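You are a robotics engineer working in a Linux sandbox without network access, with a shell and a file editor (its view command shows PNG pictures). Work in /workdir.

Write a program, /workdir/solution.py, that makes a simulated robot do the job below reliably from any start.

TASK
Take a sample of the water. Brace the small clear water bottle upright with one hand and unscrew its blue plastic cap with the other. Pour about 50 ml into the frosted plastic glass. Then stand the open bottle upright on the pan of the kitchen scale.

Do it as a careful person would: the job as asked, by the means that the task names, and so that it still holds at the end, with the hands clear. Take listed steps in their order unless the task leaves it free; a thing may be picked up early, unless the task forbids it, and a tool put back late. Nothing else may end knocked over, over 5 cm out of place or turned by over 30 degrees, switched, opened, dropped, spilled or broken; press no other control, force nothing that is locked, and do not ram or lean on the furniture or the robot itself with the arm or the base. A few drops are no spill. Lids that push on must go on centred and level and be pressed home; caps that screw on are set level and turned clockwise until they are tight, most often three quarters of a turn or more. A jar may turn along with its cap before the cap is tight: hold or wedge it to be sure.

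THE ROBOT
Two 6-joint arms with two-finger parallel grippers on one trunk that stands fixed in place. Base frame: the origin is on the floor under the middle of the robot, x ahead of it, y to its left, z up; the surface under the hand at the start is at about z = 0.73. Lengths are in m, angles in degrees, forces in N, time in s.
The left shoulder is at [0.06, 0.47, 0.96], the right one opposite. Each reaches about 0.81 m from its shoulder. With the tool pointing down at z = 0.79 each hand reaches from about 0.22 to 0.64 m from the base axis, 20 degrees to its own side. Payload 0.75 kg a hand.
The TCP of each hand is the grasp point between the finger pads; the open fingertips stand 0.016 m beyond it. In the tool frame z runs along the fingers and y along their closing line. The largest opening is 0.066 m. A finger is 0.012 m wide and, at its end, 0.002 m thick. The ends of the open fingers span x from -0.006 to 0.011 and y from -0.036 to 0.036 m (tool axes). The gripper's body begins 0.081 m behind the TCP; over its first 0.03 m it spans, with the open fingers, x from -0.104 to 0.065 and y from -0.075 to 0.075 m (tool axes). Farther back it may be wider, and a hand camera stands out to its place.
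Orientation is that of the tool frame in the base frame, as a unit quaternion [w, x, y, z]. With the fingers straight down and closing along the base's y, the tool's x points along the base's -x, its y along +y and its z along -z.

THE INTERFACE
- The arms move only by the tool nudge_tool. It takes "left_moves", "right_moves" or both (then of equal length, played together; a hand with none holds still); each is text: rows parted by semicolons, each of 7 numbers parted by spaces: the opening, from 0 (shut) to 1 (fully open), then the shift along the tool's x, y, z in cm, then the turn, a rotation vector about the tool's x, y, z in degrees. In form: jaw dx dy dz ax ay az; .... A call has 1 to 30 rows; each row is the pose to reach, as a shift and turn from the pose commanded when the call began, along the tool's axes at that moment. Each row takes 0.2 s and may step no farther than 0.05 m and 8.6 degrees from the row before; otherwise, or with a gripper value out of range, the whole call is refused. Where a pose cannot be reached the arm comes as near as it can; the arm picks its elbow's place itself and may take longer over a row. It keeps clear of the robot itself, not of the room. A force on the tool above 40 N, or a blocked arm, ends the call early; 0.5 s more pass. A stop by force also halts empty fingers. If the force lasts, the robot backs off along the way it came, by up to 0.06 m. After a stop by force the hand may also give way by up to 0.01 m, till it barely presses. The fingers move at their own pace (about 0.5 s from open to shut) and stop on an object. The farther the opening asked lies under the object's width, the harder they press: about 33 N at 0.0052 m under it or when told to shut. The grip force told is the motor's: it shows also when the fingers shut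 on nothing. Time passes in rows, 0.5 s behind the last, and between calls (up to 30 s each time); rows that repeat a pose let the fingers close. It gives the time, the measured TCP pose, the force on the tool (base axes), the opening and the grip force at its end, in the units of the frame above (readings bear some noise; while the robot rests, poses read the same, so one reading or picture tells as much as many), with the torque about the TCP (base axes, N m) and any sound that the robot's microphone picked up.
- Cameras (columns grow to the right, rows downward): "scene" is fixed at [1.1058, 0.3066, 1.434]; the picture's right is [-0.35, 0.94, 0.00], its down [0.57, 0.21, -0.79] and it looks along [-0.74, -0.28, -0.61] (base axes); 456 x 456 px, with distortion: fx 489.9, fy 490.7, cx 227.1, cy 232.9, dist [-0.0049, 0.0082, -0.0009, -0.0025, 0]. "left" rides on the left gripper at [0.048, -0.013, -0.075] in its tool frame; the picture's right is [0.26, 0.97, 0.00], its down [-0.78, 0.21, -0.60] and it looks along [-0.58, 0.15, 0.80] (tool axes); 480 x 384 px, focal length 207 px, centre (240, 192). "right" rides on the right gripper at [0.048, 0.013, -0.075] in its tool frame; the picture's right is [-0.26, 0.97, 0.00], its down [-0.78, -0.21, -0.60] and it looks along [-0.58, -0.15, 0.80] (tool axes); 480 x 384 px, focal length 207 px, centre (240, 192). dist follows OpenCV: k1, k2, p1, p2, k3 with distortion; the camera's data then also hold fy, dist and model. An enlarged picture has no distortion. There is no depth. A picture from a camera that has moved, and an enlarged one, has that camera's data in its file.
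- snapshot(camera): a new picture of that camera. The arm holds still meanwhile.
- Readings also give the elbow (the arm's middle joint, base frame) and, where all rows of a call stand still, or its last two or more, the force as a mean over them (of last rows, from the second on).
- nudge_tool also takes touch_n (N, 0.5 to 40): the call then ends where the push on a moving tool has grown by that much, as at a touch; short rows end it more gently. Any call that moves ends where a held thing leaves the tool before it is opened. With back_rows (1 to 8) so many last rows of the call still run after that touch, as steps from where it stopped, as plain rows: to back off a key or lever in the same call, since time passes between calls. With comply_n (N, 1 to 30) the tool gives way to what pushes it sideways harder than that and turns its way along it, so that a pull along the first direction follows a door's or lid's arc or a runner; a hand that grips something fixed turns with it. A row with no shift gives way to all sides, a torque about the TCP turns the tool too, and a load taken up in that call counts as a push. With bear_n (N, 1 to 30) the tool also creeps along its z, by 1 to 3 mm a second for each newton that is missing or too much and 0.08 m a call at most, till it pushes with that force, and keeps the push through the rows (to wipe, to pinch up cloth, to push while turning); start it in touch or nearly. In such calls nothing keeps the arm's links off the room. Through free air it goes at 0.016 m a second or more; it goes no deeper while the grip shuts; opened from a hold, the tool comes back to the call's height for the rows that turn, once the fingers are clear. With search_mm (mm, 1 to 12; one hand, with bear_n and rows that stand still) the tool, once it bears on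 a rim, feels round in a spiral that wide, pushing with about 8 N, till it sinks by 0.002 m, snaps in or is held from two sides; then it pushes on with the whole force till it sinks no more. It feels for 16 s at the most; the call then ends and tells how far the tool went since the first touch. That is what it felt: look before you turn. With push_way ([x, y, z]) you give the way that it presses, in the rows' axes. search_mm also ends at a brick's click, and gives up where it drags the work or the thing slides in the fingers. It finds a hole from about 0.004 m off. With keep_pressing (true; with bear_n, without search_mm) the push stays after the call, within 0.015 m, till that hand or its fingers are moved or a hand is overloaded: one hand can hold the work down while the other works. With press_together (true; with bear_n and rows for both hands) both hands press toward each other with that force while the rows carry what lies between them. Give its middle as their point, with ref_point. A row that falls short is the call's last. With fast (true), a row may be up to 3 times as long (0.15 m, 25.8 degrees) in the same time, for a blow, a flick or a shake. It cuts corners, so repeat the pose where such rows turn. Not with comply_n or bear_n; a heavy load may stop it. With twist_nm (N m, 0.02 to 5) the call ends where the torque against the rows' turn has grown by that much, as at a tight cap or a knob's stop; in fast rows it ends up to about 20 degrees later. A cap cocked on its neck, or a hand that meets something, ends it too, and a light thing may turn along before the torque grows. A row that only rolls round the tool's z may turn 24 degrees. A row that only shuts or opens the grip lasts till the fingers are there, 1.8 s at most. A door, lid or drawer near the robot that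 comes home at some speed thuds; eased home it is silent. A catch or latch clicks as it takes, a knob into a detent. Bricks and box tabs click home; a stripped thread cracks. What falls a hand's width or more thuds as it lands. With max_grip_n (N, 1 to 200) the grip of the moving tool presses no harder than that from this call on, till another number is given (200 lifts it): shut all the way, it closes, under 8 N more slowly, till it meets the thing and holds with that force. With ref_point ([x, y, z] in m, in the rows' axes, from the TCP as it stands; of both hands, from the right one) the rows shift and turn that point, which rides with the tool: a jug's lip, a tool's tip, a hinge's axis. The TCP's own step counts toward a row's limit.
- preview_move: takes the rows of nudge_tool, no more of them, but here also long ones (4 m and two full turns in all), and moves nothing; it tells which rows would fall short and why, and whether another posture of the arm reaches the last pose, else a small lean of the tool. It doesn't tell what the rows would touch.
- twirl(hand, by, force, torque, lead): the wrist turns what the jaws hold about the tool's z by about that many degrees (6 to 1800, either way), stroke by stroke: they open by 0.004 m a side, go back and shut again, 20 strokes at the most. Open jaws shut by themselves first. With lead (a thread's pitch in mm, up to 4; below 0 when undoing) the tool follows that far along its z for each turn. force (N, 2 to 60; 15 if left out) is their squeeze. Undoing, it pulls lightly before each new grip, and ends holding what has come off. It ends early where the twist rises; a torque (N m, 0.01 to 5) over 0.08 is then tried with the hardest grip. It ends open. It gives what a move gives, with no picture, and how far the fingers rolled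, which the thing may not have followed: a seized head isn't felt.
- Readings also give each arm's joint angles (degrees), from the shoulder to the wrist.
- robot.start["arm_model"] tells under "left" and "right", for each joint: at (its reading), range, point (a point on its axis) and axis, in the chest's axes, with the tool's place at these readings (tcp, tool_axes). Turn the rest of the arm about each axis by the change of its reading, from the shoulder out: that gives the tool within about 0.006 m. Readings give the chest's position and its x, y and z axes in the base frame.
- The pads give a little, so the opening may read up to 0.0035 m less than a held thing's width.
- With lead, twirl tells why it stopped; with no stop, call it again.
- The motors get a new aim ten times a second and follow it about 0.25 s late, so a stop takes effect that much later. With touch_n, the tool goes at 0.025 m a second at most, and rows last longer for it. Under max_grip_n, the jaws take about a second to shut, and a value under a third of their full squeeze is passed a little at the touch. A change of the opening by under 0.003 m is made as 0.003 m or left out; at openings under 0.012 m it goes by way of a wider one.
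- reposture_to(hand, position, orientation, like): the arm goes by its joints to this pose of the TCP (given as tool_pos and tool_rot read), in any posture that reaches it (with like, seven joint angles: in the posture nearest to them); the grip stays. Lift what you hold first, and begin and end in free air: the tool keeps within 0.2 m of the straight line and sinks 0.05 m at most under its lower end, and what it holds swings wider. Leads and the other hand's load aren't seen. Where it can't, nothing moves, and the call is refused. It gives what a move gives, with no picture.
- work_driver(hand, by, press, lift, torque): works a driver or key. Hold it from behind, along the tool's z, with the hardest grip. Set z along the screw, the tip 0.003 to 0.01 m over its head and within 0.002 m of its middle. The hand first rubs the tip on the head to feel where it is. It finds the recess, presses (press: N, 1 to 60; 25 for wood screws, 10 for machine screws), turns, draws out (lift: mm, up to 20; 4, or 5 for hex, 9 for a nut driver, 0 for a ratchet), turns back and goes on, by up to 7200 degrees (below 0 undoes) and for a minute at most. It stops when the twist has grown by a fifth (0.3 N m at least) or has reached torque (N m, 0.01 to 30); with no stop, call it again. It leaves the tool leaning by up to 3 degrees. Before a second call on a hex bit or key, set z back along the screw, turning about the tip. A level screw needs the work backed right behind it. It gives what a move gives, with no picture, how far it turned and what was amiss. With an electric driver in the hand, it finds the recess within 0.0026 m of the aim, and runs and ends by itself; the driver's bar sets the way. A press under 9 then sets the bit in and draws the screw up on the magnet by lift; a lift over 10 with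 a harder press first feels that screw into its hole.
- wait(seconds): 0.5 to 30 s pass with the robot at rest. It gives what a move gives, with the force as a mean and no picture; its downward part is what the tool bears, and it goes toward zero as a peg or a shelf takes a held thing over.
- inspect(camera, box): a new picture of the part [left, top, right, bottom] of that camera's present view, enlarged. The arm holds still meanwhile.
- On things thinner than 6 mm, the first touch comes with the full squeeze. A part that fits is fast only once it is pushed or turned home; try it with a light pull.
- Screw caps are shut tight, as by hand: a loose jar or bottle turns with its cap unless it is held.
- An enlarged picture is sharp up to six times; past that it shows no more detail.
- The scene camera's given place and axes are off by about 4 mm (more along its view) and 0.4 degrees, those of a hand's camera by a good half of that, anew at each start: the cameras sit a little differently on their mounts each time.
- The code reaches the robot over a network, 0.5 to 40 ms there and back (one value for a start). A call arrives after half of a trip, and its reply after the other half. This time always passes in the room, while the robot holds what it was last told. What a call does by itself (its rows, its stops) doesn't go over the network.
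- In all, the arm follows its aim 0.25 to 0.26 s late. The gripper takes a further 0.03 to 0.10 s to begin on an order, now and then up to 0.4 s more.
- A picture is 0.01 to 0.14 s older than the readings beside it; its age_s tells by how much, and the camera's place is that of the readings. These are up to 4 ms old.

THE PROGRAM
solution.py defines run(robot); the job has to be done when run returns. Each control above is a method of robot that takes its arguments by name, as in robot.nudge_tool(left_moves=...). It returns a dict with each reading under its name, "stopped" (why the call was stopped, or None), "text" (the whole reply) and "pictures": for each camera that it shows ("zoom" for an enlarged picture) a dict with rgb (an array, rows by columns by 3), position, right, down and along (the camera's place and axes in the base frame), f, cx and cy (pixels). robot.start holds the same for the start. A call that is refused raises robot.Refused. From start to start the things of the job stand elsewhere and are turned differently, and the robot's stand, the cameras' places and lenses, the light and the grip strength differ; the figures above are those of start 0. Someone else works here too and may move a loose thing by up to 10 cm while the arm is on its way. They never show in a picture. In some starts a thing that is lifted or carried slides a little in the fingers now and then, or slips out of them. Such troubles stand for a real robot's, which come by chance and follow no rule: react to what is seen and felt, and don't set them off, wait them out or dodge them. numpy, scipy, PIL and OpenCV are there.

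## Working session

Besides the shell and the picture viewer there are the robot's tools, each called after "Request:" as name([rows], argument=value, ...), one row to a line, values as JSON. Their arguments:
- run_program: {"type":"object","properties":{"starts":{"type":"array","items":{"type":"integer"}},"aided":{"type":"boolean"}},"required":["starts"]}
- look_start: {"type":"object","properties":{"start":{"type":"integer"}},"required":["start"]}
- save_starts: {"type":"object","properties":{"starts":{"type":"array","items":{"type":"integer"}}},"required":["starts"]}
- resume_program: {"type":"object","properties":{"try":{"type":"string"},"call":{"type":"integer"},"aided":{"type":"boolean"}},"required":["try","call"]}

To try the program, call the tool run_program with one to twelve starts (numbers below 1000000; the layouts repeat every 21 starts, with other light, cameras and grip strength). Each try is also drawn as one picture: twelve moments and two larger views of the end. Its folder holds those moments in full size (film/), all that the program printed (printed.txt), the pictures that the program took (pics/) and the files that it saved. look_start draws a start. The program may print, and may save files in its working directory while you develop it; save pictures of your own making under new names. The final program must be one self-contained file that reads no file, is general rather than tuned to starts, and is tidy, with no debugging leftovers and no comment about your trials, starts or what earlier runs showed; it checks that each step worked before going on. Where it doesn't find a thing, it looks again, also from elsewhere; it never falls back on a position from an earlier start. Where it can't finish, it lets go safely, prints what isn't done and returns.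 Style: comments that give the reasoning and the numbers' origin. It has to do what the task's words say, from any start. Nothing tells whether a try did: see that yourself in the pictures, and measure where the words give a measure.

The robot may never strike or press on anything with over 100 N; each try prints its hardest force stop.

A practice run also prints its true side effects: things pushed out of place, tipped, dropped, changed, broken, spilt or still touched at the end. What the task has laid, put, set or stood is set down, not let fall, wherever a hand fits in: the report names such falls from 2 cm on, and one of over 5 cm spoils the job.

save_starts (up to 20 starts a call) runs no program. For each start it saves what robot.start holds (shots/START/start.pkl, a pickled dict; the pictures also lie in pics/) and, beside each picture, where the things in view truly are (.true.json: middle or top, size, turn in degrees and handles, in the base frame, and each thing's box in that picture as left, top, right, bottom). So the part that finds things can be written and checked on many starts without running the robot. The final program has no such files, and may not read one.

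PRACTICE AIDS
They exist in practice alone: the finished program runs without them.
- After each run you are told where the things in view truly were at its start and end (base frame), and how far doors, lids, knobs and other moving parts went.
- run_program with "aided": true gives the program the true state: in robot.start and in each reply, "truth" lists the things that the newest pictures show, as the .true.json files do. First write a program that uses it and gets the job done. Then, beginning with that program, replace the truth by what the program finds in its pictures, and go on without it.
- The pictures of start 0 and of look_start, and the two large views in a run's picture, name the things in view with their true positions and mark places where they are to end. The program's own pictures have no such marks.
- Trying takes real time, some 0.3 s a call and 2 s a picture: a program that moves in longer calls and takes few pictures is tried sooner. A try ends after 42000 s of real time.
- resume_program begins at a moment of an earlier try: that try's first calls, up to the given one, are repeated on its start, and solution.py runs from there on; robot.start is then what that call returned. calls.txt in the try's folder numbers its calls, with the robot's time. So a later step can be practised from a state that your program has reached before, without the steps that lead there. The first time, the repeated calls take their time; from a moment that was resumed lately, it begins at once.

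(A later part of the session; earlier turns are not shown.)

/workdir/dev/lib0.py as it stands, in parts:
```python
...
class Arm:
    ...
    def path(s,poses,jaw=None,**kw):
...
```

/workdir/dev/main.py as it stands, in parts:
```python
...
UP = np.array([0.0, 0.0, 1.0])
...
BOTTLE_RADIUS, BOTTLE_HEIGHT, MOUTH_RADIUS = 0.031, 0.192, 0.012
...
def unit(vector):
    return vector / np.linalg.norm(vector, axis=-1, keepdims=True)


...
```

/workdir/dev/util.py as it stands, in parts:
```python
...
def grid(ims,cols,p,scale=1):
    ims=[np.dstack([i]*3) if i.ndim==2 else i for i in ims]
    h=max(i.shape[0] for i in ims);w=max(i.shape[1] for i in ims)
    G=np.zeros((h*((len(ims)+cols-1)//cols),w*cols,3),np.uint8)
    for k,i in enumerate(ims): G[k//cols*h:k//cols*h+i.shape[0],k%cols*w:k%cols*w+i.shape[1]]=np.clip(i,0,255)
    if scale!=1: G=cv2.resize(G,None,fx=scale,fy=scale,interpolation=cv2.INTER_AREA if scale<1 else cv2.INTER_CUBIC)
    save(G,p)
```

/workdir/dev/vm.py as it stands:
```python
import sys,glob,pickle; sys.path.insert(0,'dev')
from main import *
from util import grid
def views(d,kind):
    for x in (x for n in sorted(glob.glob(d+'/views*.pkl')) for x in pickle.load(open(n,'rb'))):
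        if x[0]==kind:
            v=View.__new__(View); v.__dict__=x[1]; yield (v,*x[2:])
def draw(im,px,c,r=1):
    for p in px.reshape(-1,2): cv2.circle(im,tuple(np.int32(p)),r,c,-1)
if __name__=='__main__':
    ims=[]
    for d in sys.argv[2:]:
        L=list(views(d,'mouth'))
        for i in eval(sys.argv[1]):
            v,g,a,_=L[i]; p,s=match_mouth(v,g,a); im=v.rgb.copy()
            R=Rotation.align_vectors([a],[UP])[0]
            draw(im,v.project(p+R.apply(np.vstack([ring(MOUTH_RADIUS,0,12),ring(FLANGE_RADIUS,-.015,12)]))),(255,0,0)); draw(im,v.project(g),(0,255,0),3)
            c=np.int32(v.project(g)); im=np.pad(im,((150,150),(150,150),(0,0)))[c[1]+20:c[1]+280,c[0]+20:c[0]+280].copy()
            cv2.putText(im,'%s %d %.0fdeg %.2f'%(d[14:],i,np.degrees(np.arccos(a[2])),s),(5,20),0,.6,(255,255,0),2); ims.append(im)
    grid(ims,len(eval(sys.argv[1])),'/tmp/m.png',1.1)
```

```bash
cd /workdir && cat dev/t37.py dev/g.sh; ls runs/038_start108; bash dev/g.sh runs/038_start108 | tail -70
```

```text
import sys; sys.path.insert(0,'dev')
from t36 import *
ims=[]
for d in sys.argv[1:]:
    L=list(views(d,'gauge'))
    G=[l for l in open(d+'/log.txt') if l.startswith('GAUGE')]
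    t0=next(float(l.split()[2][2:]) for l in G if float(l.split()[6])>2 )
    k0=int(np.argmin([abs(x[-1]-t0) for x in L]))
    wall,op=wall_of(L[0][0],L[0][1])
    U=[sample(v.logs(1.0),v.project(rim+wall)) for v,rim,*_ in L]
    n=len(L)
    for i in [k0-1,k0,k0+(n-k0)//4,k0+(n-k0)//2,n-4,n-1]:
        v,rim,m,a,t=L[i]; im=cv2.resize(v.rgb,(300,300))
        cv2.putText(im,'%s %d %.0fdeg'%(d[14:],i,np.degrees(np.arccos(a[2]))),(5,20),0,.6,(255,255,0),2)
        dl=U[i]-U[k0-4]; br=dl[...,2]-dl[...,0]
        def vis(x,s):
            o=np.dstack([np.clip(-x/s,0,1),np.zeros_like(x),np.clip(x/s,0,1)])*255+40*op[...,None]
            return cv2.resize(np.uint8(np.clip(o,0,255))[::-1,::-1],(150,160),interpolation=cv2.INTER_NEAREST)
        ims.append(np.vstack([im,np.hstack([vis(br,.25),vis(dl[...,1],.5)])]))
grid(ims,6,'/tmp/m.png',1.0)
#!/bin/bash
for d in "$@"; do echo == $d; grep -E "GAUGE|REST" $d/log.txt | awk '{ if($1=="GAUGE" && $7==0 && $9==0){last=$3" "$5; next} if(last!=""){printf "[dry %s] ",last; last=""} printf "%s | ", ($1=="GAUGE"? substr($3,5)" "$5" V"$7" r"$9" f"$11" q"$13 : $0)} END{print ""}'; done
calls.txt
film
film.png
log.txt
pics
plays.pkl
printed.txt
rest.png
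solution.py
views00.pkl
views01.pkl
views02.pkl
views03.pkl
== runs/038_start108
[dry t=308.46 83.2] 9.63 83.9 V8.6 r0 f8.9 q3.8 | [dry t=309.78 83.9] 9.95 83.9 V4.7 r0 f5.1 q3.2 | [dry t=310.12 83.9] 1.24 85.0 V10.9 r1 f11.4 q4.7 | 1.41 85.0 V14.1 r0 f12.5 q6.4 | 1.56 85.0 V8.6 r0 f12.9 q4.8 | 1.73 85.0 V9.4 r0 f9.8 q4.8 | 1.88 85.0 V14.8 r1 f14.4 q4.8 | 2.05 85.0 V18.8 r1 f16.6 q6.5 | 2.66 86.0 V22.9 r1 f21.7 q7.9 | 2.83 86.0 V21.2 r1 f22.3 q7.1 | 2.99 86.0 V24.6 r1 f25.3 q7.6 | 3.15 86.0 V27.1 r1 f27.9 q8.5 | 3.31 86.0 V27.1 r1 f28.1 q8.5 | 3.47 86.0 V29.7 r1 f29.5 q8.5 | 3.63 86.0 V30.5 r1 f31.2 q8.9 | 3.79 86.0 V33.1 r1 f33.9 q10.3 | 3.95 86.0 V36.4 r1 f35.4 q10.0 | 4.11 86.0 V34.7 r1 f36.3 q9.1 | 4.27 86.0 V33.9 r1 f37.0 q8.3 | 4.43 86.0 V35.6 r1 f38.4 q8.5 | 4.60 86.0 V37.3 r1 f38.1 q8.1 | 4.76 86.0 V37.3 r0 f38.8 q7.6 | 4.92 86.0 V39.0 r0 f39.8 q7.3 | 5.08 86.0 V38.1 r1 f40.9 q7.0 | 5.24 86.0 V39.0 r0 f40.9 q6.3 | 5.40 86.0 V36.4 r0 f40.4 q5.3 | 5.55 86.0 V39.0 r0 f40.7 q4.4 | 5.71 86.0 V42.5 r0 f41.4 q4.4 | 5.86 86.0 V40.7 r0 f41.1 q3.8 | 6.02 86.0 V39.0 r0 f40.7 q3.1 | 6.65 86.9 V43.4 r1 f43.4 q3.0 | 6.81 86.9 V46.1 r1 f44.2 q3.2 | 6.97 86.9 V48.8 r1 f45.7 q4.1 | 7.13 86.9 V46.1 r1 f46.6 q4.4 | REST 56.0 [56. 56. 56.] after [46.6  4.4] lag 2.16 tilt 86.9 | 
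```

```bash
cd /workdir && python dev/t37.py runs/038_start102 runs/038_start108 runs/038_start110; cat dev/t36.py | head -30
```

```text
import sys; sys.path.insert(0,'dev')
from vm import *
def wall_of(v,rim,spread=56):
    eye=v.position-rim
    H=Gauge.HEIGHTS[:,None]; angles=np.radians(azimuth_of(-eye)+np.arange(-spread,spread+1,2))
    radius=np.interp(H,(0,GLASS_HEIGHT),(GLASS_FOOT_RADIUS,GLASS_RIM_RADIUS))-0.0007
    wall=np.stack(np.broadcast_arrays(radius*np.cos(angles),radius*np.sin(angles),H-GLASS_HEIGHT),axis=-1)
    at=wall+(eye-wall)*wall[...,2:]/(wall[...,2:]-eye[2])
    return wall,np.linalg.norm(at,axis=-1)<GLASS_RIM_RADIUS-0.002
if __name__=='__main__':
  ims=[]; idx=eval(sys.argv[1])
  for d in sys.argv[2:]:
    L=list(views(d,'gauge')); print(d,len(L))
    wall,op=wall_of(L[0][0],L[0][1])
    U=[sample(v.logs(1.0),v.project(rim+wall)) for v,rim,*_ in L]
    for i in idx:
        i=min(i,len(L)-1) if i>=0 else len(L)+i
        v,rim,m,a,t=L[i]; im=cv2.resize(v.rgb,(300,300))
        cv2.putText(im,'%s %d %.0fdeg'%(d[14:],i,np.degrees(np.arccos(a[2]))),(5,20),0,.6,(255,255,0),2)
        dl=U[i]-U[0]; br=dl[...,2]-dl[...,0]
        def vis(x,s):
            o=np.dstack([np.clip(-x/s,0,1),np.zeros_like(x),np.clip(x/s,0,1)])*255+40*op[...,None]
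            return cv2.resize(np.uint8(np.clip(o,0,255))[::-1,::-1],(150,200),interpolation=cv2.INTER_NEAREST)
        ims.append(np.vstack([im,np.hstack([vis(br,.25),vis(dl[...,1],.5)])]))
  grid(ims,len(idx),'/tmp/m.png',1.0)
```

View /tmp/m.png

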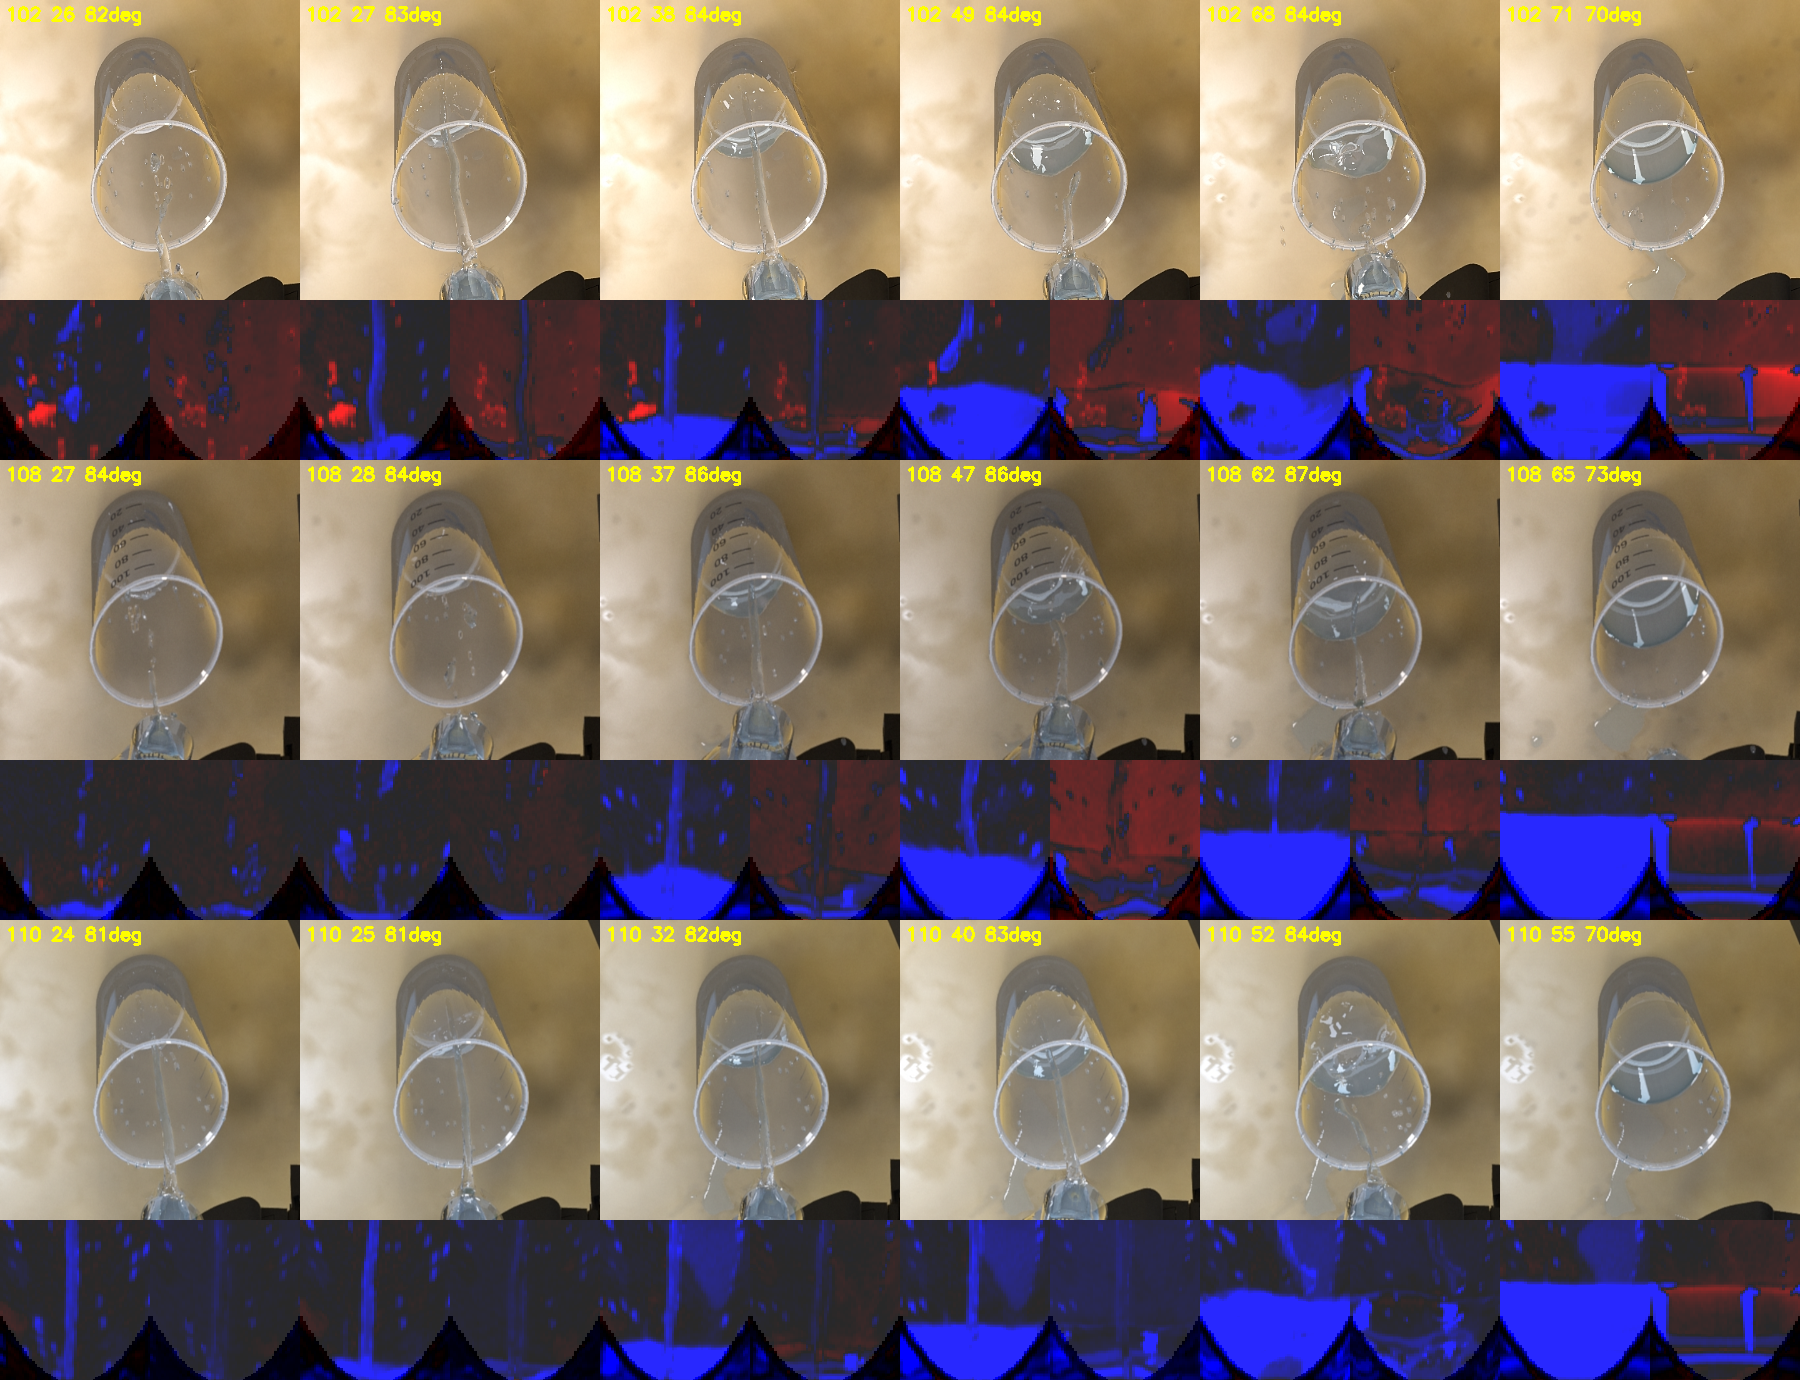

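```bash
cd /workdir && cat > dev/t38.py <<'E'
import sys; sys.path.insert(0,'dev')
from t36 import *
d=sys.argv[1]; idx=eval(sys.argv[2]); L=list(views(d,'gauge')); ims=[]
for i in idx:
    v,rim,m,a,t=L[i]; im=cv2.resize(v.rgb,(380,380))
    cv2.putText(im,'%s %d %.1fdeg %.1f'%(d[14:],i,np.degrees(np.arccos(a[2])),t%100),(5,20),0,.6,(255,255,0),2)
    ims.append(im)
    way=unit(a*[1,1,0]); side=np.cross(UP,way); lip=m+unit(np.cross(side,a))*MOUTH_RADIUS*np.sign(-np.cross(side,a)[2])
    print(i,'lip-rim along,across,up',np.round([(lip-rim)@way*1000,(lip-rim)@side*1000,(lip-rim)[2]*1000],1))
grid(ims,5,'/tmp/m.png',1.0)
E
python dev/t38.py runs/038_start110 'range(22,37)'
```

```text
22 lip-rim along,across,up [-6.   0.9 36.5]
23 lip-rim along,across,up [-5.5 -1.1 35.5]
24 lip-rim along,across,up [-7.8  1.1 34.2]
25 lip-rim along,across,up [-7.5  1.2 34.5]
26 lip-rim along,across,up [-7.7  1.1 34.4]
27 lip-rim along,across,up [-7.9  1.  34.2]
28 lip-rim along,across,up [-4.4  1.6 33. ]
29 lip-rim along,across,up [-4.3  1.6 33. ]
30 lip-rim along,across,up [-4.5  1.6 32.8]
31 lip-rim along,across,up [-4.4  1.6 32.9]
32 lip-rim along,across,up [-4.3  1.6 32.9]
33 lip-rim along,across,up [-4.4  1.6 32.8]
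34 lip-rim along,across,up [-4.4  1.6 32.8]
35 lip-rim along,across,up [-3.4 -0.  31.1]
36 lip-rim along,across,up [-3.5 -0.1 30.9]
```

View /tmp/m.png

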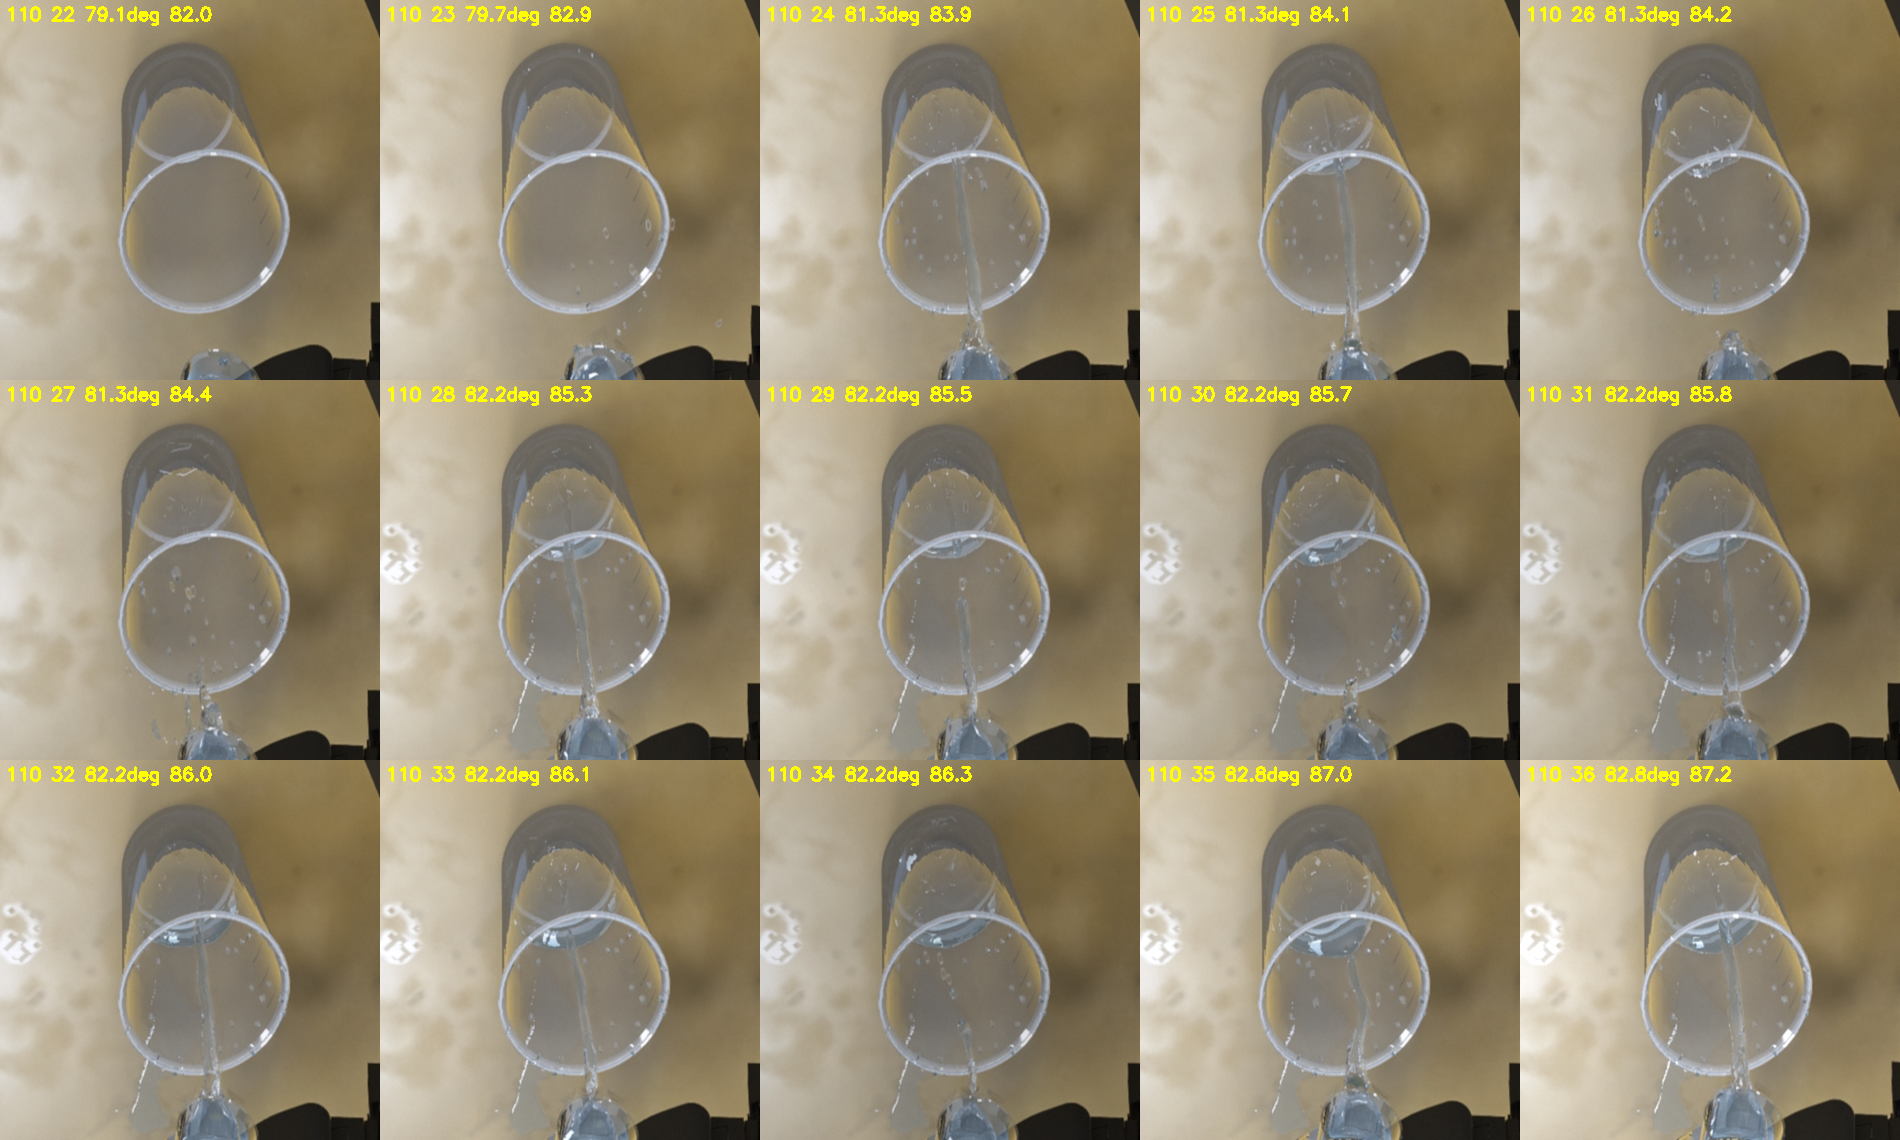

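Request:
run_program(starts=[112,113,114,115,116,117,118,119,120,121,122,123])

```text
start 112: the program ran to its end; ended at 293 s after 308 calls; force stops 0; side effects: none; picture: runs/039_start112/film.png
truly, at the start (base frame, m): still water bottle middle [0.453, -0.029, 0.826], turned -159.0 degrees; frosted plastic glass middle [0.357, 0.0, 0.763], turned 53.0 degrees; kitchen scale pan top [0.61, 0.068, 0.748], turned 0.0 degrees; bottle cap middle [0.453, -0.029, 0.918], turned -159.0 degrees; wooden cube middle [0.555, 0.295, 0.75], turned -78.0 degrees; kitchen scale middle [0.61, 0.05, 0.739], turned 0.0 degrees; wooden cube middle [0.485, 0.41, 0.75], turned -49.0 degrees; wooden cube middle [0.585, 0.355, 0.75], turned -63.0 degrees
truly, at the end (base frame, m): still water bottle middle [0.615, 0.07, 0.844], turned -119.0 degrees; frosted plastic glass middle [0.357, 0.0, 0.763], turned 53.0 degrees; kitchen scale pan top [0.61, 0.068, 0.748], turned 0.0 degrees; steel nail middle [0.307, -0.714, 0.835], turned -97.0 degrees; steel nail middle [0.295, -0.803, 0.835], turned -97.0 degrees; steel nail middle [0.29, -0.85, 0.835], turned -97.0 degrees; steel nail middle [0.285, -0.897, 0.835], turned -97.0 degrees; polystyrene foam block middle [0.299, -0.802, 0.776], turned -97.0 degrees; kitchen scale middle [0.61, 0.05, 0.739], turned 0.0 degrees; wooden cube middle [0.555, 0.295, 0.75], turned -78.0 degrees; wooden cube middle [0.68, 0.212, 0.75], turned -82.0 degrees; wooden cube middle [0.585, 0.355, 0.75], turned -63.0 degrees; kitchen scale tare button middle [0.665, -0.036, 0.749], slid to -0.0 (shut 0.0, open 0.002); wooden cube middle [0.485, 0.41, 0.75], turned -49.0 degrees; measuring tape hook middle [0.46, -0.719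, 0.747], slid to -0.0 (shut 0.0, open 0.045); tape lock slider middle [0.468, -0.748, 0.747], slid to 0.0 (shut 0.0, open 0.007)
truly, parts that move: measuring tape hook slides from 0 (shut) to 45 (open) mm: -0 at the start, -0 to -0 on the way, -0 at the end; tape lock slider slides from 0 (shut) to 7 (open) mm: 0 at the start, 0 to 0 on the way, 0 at the end; kitchen scale tare button slides from 0 (shut) to 2 (open) mm: -0 at the start, -0 to -0 on the way, -0 at the end
poured 50 ml
done

start 113: the program ran to its end; ended at 291 s after 324 calls; force stops 0; side effects: none; picture: runs/039_start113/film.png
truly, at the start (base frame, m): still water bottle middle [0.37, -0.118, 0.826], turned -98.0 degrees; frosted plastic glass middle [0.464, 0.132, 0.763], turned 48.0 degrees; kitchen scale pan top [0.61, 0.118, 0.748], turned 0.0 degrees; bottle cap middle [0.37, -0.118, 0.918], turned -98.0 degrees; plastic spoon middle [0.267, -0.446, 0.785], turned -149.0 degrees; large plastic mug middle [0.251, -0.439, 0.773], turned 120.0 degrees
truly, at the end (base frame, m): still water bottle middle [0.608, 0.116, 0.844], turned -64.0 degrees; frosted plastic glass middle [0.464, 0.132, 0.763], turned 48.0 degrees; kitchen scale pan top [0.61, 0.118, 0.748], turned 0.0 degrees; plastic spoon middle [0.267, -0.446, 0.785], turned -149.0 degrees; large plastic mug middle [0.251, -0.439, 0.773], turned 120.0 degrees; wooden cube middle [0.555, 0.345, 0.75], turned -78.0 degrees; kitchen scale middle [0.61, 0.1, 0.739], turned 0.0 degrees; steel nail middle [0.308, -0.663, 0.835], turned -97.0 degrees; wooden cube middle [0.68, 0.262, 0.75], turned -82.0 degrees; bottle cap middle [0.43, -0.313, 0.738], turned 33.0 degrees; kitchen scale tare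 button middle [0.665, 0.014, 0.749], slid to -0.0 (shut 0.0, open 0.002); tape measure middle [0.501, -0.678, 0.747], turned -143.0 degrees; tape lock slider middle [0.469, -0.697, 0.747], slid to 0.0 (shut 0.0, open 0.007); funnel middle [0.85, 0.15, 0.792], turned -70.0 degrees; polystyrene foam block middle [0.3, -0.752, 0.776], turned -97.0 degrees
truly, parts that move: tape lock slider slides from 0 (shut) to 7 (open) mm: 0 at the start, 0 to 0 on the way, 0 at the end; kitchen scale tare button slides from 0 (shut) to 2 (open) mm: -0 at the start, -0 to -0 on the way, -0 at the end; measuring tape hook slides from 0 (shut) to 45 (open) mm: -0 at the start, -0 to -0 on the way, -0 at the end
taking the bottle anew: the bottle has slipped
taking the bottle anew: the bottle has slipped
poured 49 ml
done

start 114: the program ran to its end; ended at 269 s after 301 calls; force stops 0; side effects: none; picture: runs/039_start114/film.png
truly, at the start (base frame, m): still water bottle middle [0.437, -0.057, 0.826], turned -22.0 degrees; frosted plastic glass middle [0.348, 0.144, 0.763], turned 109.0 degrees; kitchen scale pan top [0.61, 0.168, 0.748], turned 0.0 degrees; bottle cap middle [0.437, -0.057, 0.918], turned -22.0 degrees; plastic spoon middle [0.267, -0.396, 0.785], turned -149.0 degrees; kitchen scale middle [0.61, 0.15, 0.739], turned 0.0 degrees; large plastic mug middle [0.251, -0.39, 0.773], turned 120.0 degrees; wooden cube middle [0.555, 0.395, 0.75], turned -78.0 degrees
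truly, at the end (base frame, m): still water bottle middle [0.61, 0.167, 0.844], turned 25.0 degrees; frosted plastic glass middle [0.348, 0.144, 0.763], turned 109.0 degrees; kitchen scale pan top [0.61, 0.168, 0.748], turned 0.0 degrees; plastic spoon middle [0.267, -0.396, 0.785], turned -149.0 degrees; steel nail middle [0.307, -0.614, 0.835], turned -97.0 degrees; large plastic mug middle [0.251, -0.39, 0.773], turned 120.0 degrees; kitchen scale middle [0.61, 0.15, 0.739], turned 0.0 degrees; steel nail middle [0.303, -0.658, 0.835], turned -97.0 degrees; wooden cube middle [0.555, 0.395, 0.75], turned -78.0 degrees; bottle cap middle [0.429, -0.312, 0.738], turned 109.0 degrees; wooden cube middle [0.68, 0.312, 0.75], turned -82.0 degrees; kitchen scale tare button middle [0.665, 0.064, 0.749], slid to -0.0 (shut 0.0, open 0.002); tape measure middle [0.501, -0.629, 0.747], turned -143.0 degrees; tape lock slider middle [0.469, -0.648, 0.747], slid to 0.0 (shut 0.0, open 0.007); polystyrene foam block middle [0.299, -0.702, 0.776], turned -97.0 degrees; funnel middle [0.85, 0.2, 0.792], turned -70.0 degrees
truly, parts that move: tape lock slider slides from 0 (shut) to 7 (open) mm: 0 at the start, 0 to 0 on the way, 0 at the end; kitchen scale tare button slides from 0 (shut) to 2 (open) mm: -0 at the start, -0 to -0 on the way, -0 at the end; measuring tape hook slides from 0 (shut) to 45 (open) mm: -0 at the start, -0 to -0 on the way, -0 at the end
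poured 54 ml
done

start 115: the program ran to its end; ended at 295 s after 330 calls; force stops 0; side effects: none; picture: runs/039_start115/film.png
truly, at the start (base frame, m): still water bottle middle [0.335, 0.016, 0.826], turned -153.0 degrees; frosted plastic glass middle [0.353, 0.18, 0.763], turned 109.0 degrees; kitchen scale pan top [0.61, 0.118, 0.748], turned 0.0 degrees; bottle cap middle [0.335, 0.016, 0.918], turned -153.0 degrees
truly, at the end (base frame, m): still water bottle middle [0.608, 0.111, 0.844], turned -100.0 degrees; frosted plastic glass middle [0.353, 0.18, 0.763], turned 109.0 degrees; kitchen scale pan top [0.61, 0.118, 0.748], turned 0.0 degrees; plastic spoon middle [0.267, -0.446, 0.785], turned -149.0 degrees; large plastic mug middle [0.251, -0.44, 0.773], turned 120.0 degrees; kitchen scale middle [0.61, 0.1, 0.739], turned 0.0 degrees; steel nail middle [0.307, -0.664, 0.835], turned -97.0 degrees; wooden cube middle [0.555, 0.345, 0.75], turned -78.0 degrees; wooden cube middle [0.68, 0.262, 0.75], turned -82.0 degrees; steel nail middle [0.303, -0.708, 0.835], turned -97.0 degrees; wooden cube middle [0.585, 0.405, 0.75], turned -63.0 degrees; kitchen scale tare button middle [0.665, 0.014, 0.749], slid to -0.0 (shut 0.0, open 0.002); bottle cap middle [0.457, -0.253, 0.738], turned -23.0 degrees; wooden cube middle [0.485, 0.46, 0.75], turned -49.0 degrees; tape measure middle [0.501, -0.679, 0.747], turned -143.0 degrees; tape lock slider middle [0.469, -0.698, 0.747], slid to 0.0 (shut 0.0, open 0.007)
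truly, parts that move: tape lock slider slides from 0 (shut) to 7 (open) mm: 0 at the start, 0 to 0 on the way, 0 at the end; kitchen scale tare button slides from 0 (shut) to 2 (open) mm: -0 at the start, -0 to -0 on the way, -0 at the end; measuring tape hook slides from 0 (shut) to 45 (open) mm: -0 at the start, -0 to -0 on the way, -0 at the end
poured 52 ml
done

start 116: the program ran to its end; ended at 216 s after 273 calls; force stops 0; side effects: none; picture: runs/039_start116/film.png
truly, at the start (base frame, m): still water bottle middle [0.342, -0.067, 0.826], turned 147.0 degrees; frosted plastic glass middle [0.441, 0.177, 0.763], turned -149.0 degrees; kitchen scale pan top [0.61, 0.068, 0.748], turned 0.0 degrees; bottle cap middle [0.342, -0.067, 0.918], turned 147.0 degrees; wooden cube middle [0.555, 0.295, 0.75], turned -78.0 degrees; plastic spoon middle [0.267, -0.496, 0.785], turned -149.0 degrees; wooden cube middle [0.485, 0.41, 0.75], turned -49.0 degrees; large plastic mug middle [0.251, -0.489, 0.773], turned 120.0 degrees
truly, at the end (base frame, m): still water bottle middle [0.609, 0.069, 0.844], turned -132.0 degrees; frosted plastic glass middle [0.441, 0.177, 0.763], turned -149.0 degrees; kitchen scale pan top [0.61, 0.068, 0.748], turned 0.0 degrees; plastic spoon middle [0.267, -0.496, 0.785], turned -149.0 degrees; large plastic mug middle [0.251, -0.489, 0.773], turned 120.0 degrees; kitchen scale middle [0.61, 0.05, 0.739], turned 0.0 degrees; kitchen scale tare button middle [0.665, -0.036, 0.749], slid to -0.0 (shut 0.0, open 0.002); wooden cube middle [0.555, 0.295, 0.75], turned -78.0 degrees; wooden cube middle [0.68, 0.212, 0.75], turned -82.0 degrees; bottle cap middle [0.43, -0.251, 0.738], turned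 -75.0 degrees; wooden cube middle [0.585, 0.355, 0.75], turned -63.0 degrees; wooden cube middle [0.485, 0.41, 0.75], turned -49.0 degrees; funnel middle [0.85, 0.1, 0.792], turned -70.0 degrees
truly, parts that move: kitchen scale tare button slides from 0 (shut) to 2 (open) mm: -0 at the start, -0 to -0 on the way, -0 at the end; measuring tape hook slides from 0 (shut) to 45 (open) mm: -0 at the start, -0 to -0 on the way, -0 at the end
poured 52 ml
done

start 117: the program ran to its end; ended at 260 s after 288 calls; force stops 0; side effects: none; picture: runs/039_start117/film.png
truly, at the start (base frame, m): still water bottle middle [0.397, -0.067, 0.826], turned 95.0 degrees; frosted plastic glass middle [0.362, 0.029, 0.763], turned -117.0 degrees; kitchen scale pan top [0.61, 0.068, 0.748], turned 0.0 degrees; bottle cap middle [0.397, -0.067, 0.918], turned 95.0 degrees; plastic spoon middle [0.267, -0.496, 0.785], turned -149.0 degrees; large plastic mug middle [0.251, -0.489, 0.773], turned 120.0 degrees
truly, at the end (base frame, m): still water bottle middle [0.609, 0.064, 0.844], turned 156.0 degrees; frosted plastic glass middle [0.362, 0.029, 0.763], turned -117.0 degrees; kitchen scale pan top [0.61, 0.068, 0.748], turned 0.0 degrees; plastic spoon middle [0.267, -0.496, 0.785], turned -149.0 degrees; large plastic mug middle [0.251, -0.489, 0.773], turned 120.0 degrees; kitchen scale middle [0.61, 0.05, 0.739], turned 0.0 degrees; wooden cube middle [0.555, 0.295, 0.75], turned -78.0 degrees; wooden cube middle [0.68, 0.212, 0.75], turned -82.0 degrees; wooden cube middle [0.585, 0.355, 0.75], turned -63.0 degrees; steel nail middle [0.308, -0.713, 0.835], turned -97.0 degrees; kitchen scale tare button middle [0.665, -0.036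, 0.749], slid to -0.0 (shut 0.0, open 0.002); bottle cap middle [0.443, -0.233, 0.738], turned -122.0 degrees; wooden cube middle [0.485, 0.41, 0.75], turned -49.0 degrees; funnel middle [0.85, 0.1, 0.792], turned -70.0 degrees
truly, parts that move: kitchen scale tare button slides from 0 (shut) to 2 (open) mm: -0 at the start, -0 to -0 on the way, -0 at the end; measuring tape hook slides from 0 (shut) to 45 (open) mm: -0 at the start, -0 to -0 on the way, -0 at the end
poured 51 ml
done

start 118: the program ran to its end; ended at 189 s after 142 calls; force stops 0; side effects: none; picture: runs/039_start118/film.png
truly, at the start (base frame, m): still water bottle middle [0.466, -0.17, 0.826], turned 96.0 degrees; frosted plastic glass middle [0.419, 0.054, 0.763], turned 137.0 degrees; kitchen scale pan top [0.61, 0.068, 0.748], turned 0.0 degrees; bottle cap middle [0.466, -0.17, 0.918], turned 96.0 degrees; kitchen scale middle [0.61, 0.05, 0.739], turned 0.0 degrees; plastic spoon middle [0.267, -0.496, 0.785], turned -149.0 degrees; wooden cube middle [0.555, 0.295, 0.75], turned -78.0 degrees; large plastic mug middle [0.251, -0.489, 0.773], turned 120.0 degrees; kitchen scale tare button middle [0.665, -0.036, 0.749], slid to -0.0 (shut 0.0, open 0.002)
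truly, at the end (base frame, m): still water bottle middle [0.371, -0.102, 0.826], turned 108.0 degrees; frosted plastic glass middle [0.419, 0.054, 0.763], turned 137.0 degrees; kitchen scale pan top [0.61, 0.068, 0.748], turned 0.0 degrees; plastic spoon middle [0.267, -0.496, 0.785], turned -149.0 degrees; large plastic mug middle [0.251, -0.489, 0.773], turned 120.0 degrees; bottle cap middle [0.183, -0.273, 0.738], turned -150.0 degrees; kitchen scale middle [0.61, 0.05, 0.739], turned 0.0 degrees; kitchen scale tare button middle [0.665, -0.036, 0.749], slid to -0.0 (shut 0.0, open 0.002)
truly, parts that move: kitchen scale tare button slides from 0 (shut) to 2 (open) mm: -0 at the start, -0 to -0 on the way, -0 at the end; measuring tape hook slides from 0 (shut) to 45 (open) mm: -0 at the start, -0 to -0 on the way, -0 at the end
giving up: the cap does not come off. Not done: unscrewing the cap, laying the cap down, pouring the sample, standing the bottle on the scale

start 119: the program ran to its end; ended at 438 s after 453 calls; force stops 0; side effects: none; picture: runs/039_start119/film.png
truly, at the start (base frame, m): still water bottle middle [0.431, -0.112, 0.826], turned -145.0 degrees; frosted plastic glass middle [0.36, 0.031, 0.763], turned 27.0 degrees; kitchen scale pan top [0.61, 0.068, 0.748], turned 0.0 degrees; bottle cap middle [0.431, -0.112, 0.918], turned -145.0 degrees; wooden cube middle [0.555, 0.295, 0.75], turned -78.0 degrees; plastic spoon middle [0.267, -0.496, 0.785], turned -149.0 degrees; kitchen scale middle [0.61, 0.05, 0.739], turned 0.0 degrees; large plastic mug middle [0.251, -0.489, 0.773], turned 120.0 degrees; wooden cube middle [0.485, 0.41, 0.75], turned -49.0 degrees; kitchen scale tare button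 middle [0.665, -0.036, 0.749], slid to -0.0 (shut 0.0, open 0.002); wooden cube middle [0.585, 0.355, 0.75], turned -63.0 degrees
truly, at the end (base frame, m): still water bottle middle [0.614, 0.06, 0.844], turned -91.0 degrees; frosted plastic glass middle [0.36, 0.031, 0.763], turned 27.0 degrees; kitchen scale pan top [0.61, 0.068, 0.748], turned 0.0 degrees; plastic spoon middle [0.267, -0.496, 0.785], turned -149.0 degrees; large plastic mug middle [0.251, -0.489, 0.773], turned 120.0 degrees; wooden cube middle [0.555, 0.295, 0.75], turned -78.0 degrees; bottle cap middle [0.409, -0.333, 0.738], turned -4.0 degrees; kitchen scale middle [0.61, 0.05, 0.739], turned 0.0 degrees; wooden cube middle [0.68, 0.212, 0.75], turned -82.0 degrees; wooden cube middle [0.585, 0.355, 0.75], turned -63.0 degrees; steel nail middle [0.308, -0.713, 0.835], turned -97.0 degrees; wooden cube middle [0.485, 0.41, 0.75], turned -49.0 degrees; kitchen scale tare button middle [0.665, -0.036, 0.749], slid to -0.0 (shut 0.0, open 0.002); funnel middle [0.85, 0.1, 0.792], turned -70.0 degrees
truly, parts that move: kitchen scale tare button slides from 0 (shut) to 2 (open) mm: -0 at the start, -0 to -0 on the way, -0 at the end; measuring tape hook slides from 0 (shut) to 45 (open) mm: -0 at the start, -0 to -0 on the way, -0 at the end
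trying again: the right arm stopped: stopped in row 6 (right hand): the held thing left the tool; the commanded pose is now the measured one
taking the bottle anew: the bottle has slipped
poured 52 ml
done

start 120: the program ran to its end; ended at 263 s after 313 calls; force stops 0; side effects: none; picture: runs/039_start120/film.png
truly, at the start (base frame, m): still water bottle middle [0.537, -0.165, 0.826], turned -115.0 degrees; frosted plastic glass middle [0.326, 0.076, 0.763], turned 106.0 degrees; kitchen scale pan top [0.61, 0.068, 0.748], turned 0.0 degrees; steel nail middle [0.29, -0.85, 0.835], turned -97.0 degrees; steel nail middle [0.285, -0.897, 0.835], turned -97.0 degrees; polystyrene foam block middle [0.299, -0.802, 0.776], turned -97.0 degrees; tape lock slider middle [0.468, -0.748, 0.747], slid to 0.0 (shut 0.0, open 0.007); bottle cap middle [0.537, -0.165, 0.918], turned -115.0 degrees; plastic spoon middle [0.267, -0.496, 0.785], turned -149.0 degrees; tape measure middle [0.501, -0.729, 0.747], turned -143.0 degrees; large plastic mug middle [0.251, -0.49, 0.773], turned 120.0 degrees; wrist strap middle [0.542, -0.8, 0.736]; yellow tape marker middle [0.508, -0.923, 0.73], turned -101.0 degrees
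truly, at the end (base frame, m): still water bottle middle [0.609, 0.067, 0.844], turned -73.0 degrees; frosted plastic glass middle [0.327, 0.08, 0.763], turned 101.0 degrees; kitchen scale pan top [0.61, 0.068, 0.748], turned 0.0 degrees; plastic spoon middle [0.267, -0.496, 0.785], turned -149.0 degrees; large plastic mug middle [0.251, -0.49, 0.773], turned 120.0 degrees; kitchen scale middle [0.61, 0.05, 0.739], turned 0.0 degrees; wooden cube middle [0.555, 0.295, 0.75], turned -78.0 degrees; wooden cube middle [0.68, 0.212, 0.75], turned -82.0 degrees; bottle cap middle [0.45, -0.291, 0.738], turned 34.0 degrees; wooden cube middle [0.585, 0.355, 0.75], turned -63.0 degrees; kitchen scale tare button middle [0.665, -0.036, 0.749], slid to -0.0 (shut 0.0, open 0.002); wooden cube middle [0.485, 0.41, 0.75], turned -49.0 degrees; funnel middle [0.85, 0.1, 0.792], turned -70.0 degrees
truly, parts that move: tape lock slider slides from 0 (shut) to 7 (open) mm: 0 at the start, 0 to 0 on the way, 0 at the end; kitchen scale tare button slides from 0 (shut) to 2 (open) mm: -0 at the start, -0 to -0 on the way, -0 at the end; measuring tape hook slides from 0 (shut) to 45 (open) mm: -0 at the start, -0 to -0 on the way, -0 at the end
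poured 52 ml
done

start 121: the program ran to its end; ended at 284 s after 552 calls; force stops 0; side effects: none; picture: runs/039_start121/film.png
truly, at the start (base frame, m): still water bottle middle [0.356, -0.112, 0.826], turned -3.0 degrees; frosted plastic glass middle [0.365, 0.202, 0.763], turned -58.0 degrees; kitchen scale pan top [0.61, 0.118, 0.748], turned 0.0 degrees; bottle cap middle [0.356, -0.112, 0.918], turned -3.0 degrees
truly, at the end (base frame, m): still water bottle middle [0.61, 0.123, 0.844], turned 39.0 degrees; frosted plastic glass middle [0.365, 0.202, 0.763], turned -58.0 degrees; kitchen scale pan top [0.61, 0.118, 0.748], turned 0.0 degrees; plastic spoon middle [0.267, -0.446, 0.785], turned -149.0 degrees; large plastic mug middle [0.251, -0.44, 0.773], turned 120.0 degrees; kitchen scale middle [0.61, 0.1, 0.739], turned 0.0 degrees; wooden cube middle [0.555, 0.345, 0.75], turned -78.0 degrees; bottle cap middle [0.385, -0.326, 0.738], turned 131.0 degrees; steel nail middle [0.307, -0.664, 0.835], turned -97.0 degrees; wooden cube middle [0.68, 0.262, 0.75], turned -82.0 degrees; wooden cube middle [0.585, 0.405, 0.75], turned -63.0 degrees; kitchen scale tare button middle [0.665, 0.014, 0.749], slid to -0.0 (shut 0.0, open 0.002); wooden cube middle [0.485, 0.46, 0.75], turned -49.0 degrees; wooden cube middle [0.69, 0.452, 0.75], turned -112.0 degrees; tape measure middle [0.501, -0.679, 0.747], turned -143.0 degrees; tape lock slider middle [0.469, -0.698, 0.747], slid to 0.0 (shut 0.0, open 0.007)
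truly, parts that move: tape lock slider slides from 0 (shut) to 7 (open) mm: 0 at the start, 0 to 0 on the way, 0 at the end; kitchen scale tare button slides from 0 (shut) to 2 (open) mm: -0 at the start, -0 to -0 on the way, -0 at the end; measuring tape hook slides from 0 (shut) to 45 (open) mm: -0 at the start, -0 to -0 on the way, -0 at the end
poured 48 ml
done

start 122: the program ran to its end; ended at 413 s after 412 calls; force stops 0; side effects: none; picture: runs/039_start122/film.png
truly, at the start (base frame, m): still water bottle middle [0.339, -0.116, 0.826], turned 38.0 degrees; frosted plastic glass middle [0.455, 0.156, 0.763], turned 36.0 degrees; kitchen scale pan top [0.61, 0.068, 0.748], turned 0.0 degrees; bottle cap middle [0.339, -0.116, 0.918], turned 38.0 degrees; kitchen scale middle [0.61, 0.05, 0.739], turned 0.0 degrees; wooden cube middle [0.555, 0.295, 0.75], turned -78.0 degrees; plastic spoon middle [0.267, -0.496, 0.785], turned -149.0 degrees; wooden cube middle [0.485, 0.41, 0.75], turned -49.0 degrees
truly, at the end (base frame, m): still water bottle middle [0.605, 0.066, 0.844], turned 71.0 degrees; frosted plastic glass middle [0.455, 0.156, 0.763], turned 37.0 degrees; kitchen scale pan top [0.61, 0.068, 0.748], turned 0.0 degrees; plastic spoon middle [0.267, -0.496, 0.785], turned -149.0 degrees; wooden cube middle [0.555, 0.295, 0.75], turned -78.0 degrees; large plastic mug middle [0.251, -0.489, 0.773], turned 120.0 degrees; wooden cube middle [0.68, 0.212, 0.75], turned -82.0 degrees; kitchen scale middle [0.61, 0.05, 0.739], turned 0.0 degrees; bottle cap middle [0.366, -0.317, 0.738], turned 174.0 degrees; wooden cube middle [0.585, 0.355, 0.75], turned -63.0 degrees; wooden cube middle [0.485, 0.41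, 0.75], turned -49.0 degrees; kitchen scale tare button middle [0.665, -0.036, 0.749], slid to -0.0 (shut 0.0, open 0.002); funnel middle [0.85, 0.1, 0.792], turned -70.0 degrees; sorting tray middle [0.83, 0.31, 0.745], turned -87.0 degrees
truly, parts that move: kitchen scale tare button slides from 0 (shut) to 2 (open) mm: -0 at the start, -0 to -0 on the way, -0 at the end; measuring tape hook slides from 0 (shut) to 45 (open) mm: -0 at the start, -0 to -0 on the way, -0 at the end
taking the bottle anew: the left arm stopped: stopped in row 6 (left hand): the held thing left the tool; the commanded pose is now the measured one
trying again: the bottle has slipped
taking the bottle anew: the bottle has slipped
taking the bottle anew: the left arm stopped: stopped in row 6 (left hand): the held thing left the tool; the commanded pose is now the measured one
taking the bottle anew: the bottle has slipped
poured 52 ml
done

start 123: the program ran to its end; ended at 220 s after 274 calls; force stops 0; side effects: none; picture: runs/039_start123/film.png
truly, at the start (base frame, m): still water bottle middle [0.317, -0.115, 0.826], turned 33.0 degrees; frosted plastic glass middle [0.395, 0.131, 0.763], turned 151.0 degrees; kitchen scale pan top [0.61, 0.068, 0.748], turned 0.0 degrees; bottle cap middle [0.317, -0.115, 0.918], turned 33.0 degrees; wooden cube middle [0.555, 0.295, 0.75], turned -78.0 degrees; kitchen scale middle [0.61, 0.05, 0.739], turned 0.0 degrees; wooden cube middle [0.485, 0.41, 0.75], turned -49.0 degrees; plastic spoon middle [0.267, -0.496, 0.785], turned -149.0 degrees; wooden cube middle [0.585, 0.355, 0.75], turned -63.0 degrees; large plastic mug middle [0.251, -0.489, 0.773], turned 120.0 degrees
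truly, at the end (base frame, m): still water bottle middle [0.603, 0.067, 0.844], turned 73.0 degrees; frosted plastic glass middle [0.395, 0.131, 0.763], turned 151.0 degrees; kitchen scale pan top [0.61, 0.068, 0.748], turned 0.0 degrees; plastic spoon middle [0.267, -0.496, 0.785], turned -149.0 degrees; large plastic mug middle [0.251, -0.489, 0.773], turned 120.0 degrees; wooden cube middle [0.555, 0.295, 0.75], turned -78.0 degrees; kitchen scale middle [0.61, 0.05, 0.739], turned 0.0 degrees; wooden cube middle [0.68, 0.212, 0.75], turned -82.0 degrees; bottle cap middle [0.371, -0.318, 0.738], turned 165.0 degrees; wooden cube middle [0.585, 0.355, 0.75], turned -63.0 degrees; steel nail middle [0.308, -0.713, 0.835], turned -97.0 degrees; kitchen scale tare button middle [0.665, -0.036, 0.749], slid to -0.0 (shut 0.0, open 0.002); wooden cube middle [0.485, 0.41, 0.75], turned -49.0 degrees; funnel middle [0.85, 0.1, 0.792], turned -70.0 degrees
truly, parts that move: kitchen scale tare button slides from 0 (shut) to 2 (open) mm: -0 at the start, -0 to -0 on the way, -0 at the end; measuring tape hook slides from 0 (shut) to 45 (open) mm: -0 at the start, -0 to -0 on the way, -0 at the end
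poured 51 ml
done
```

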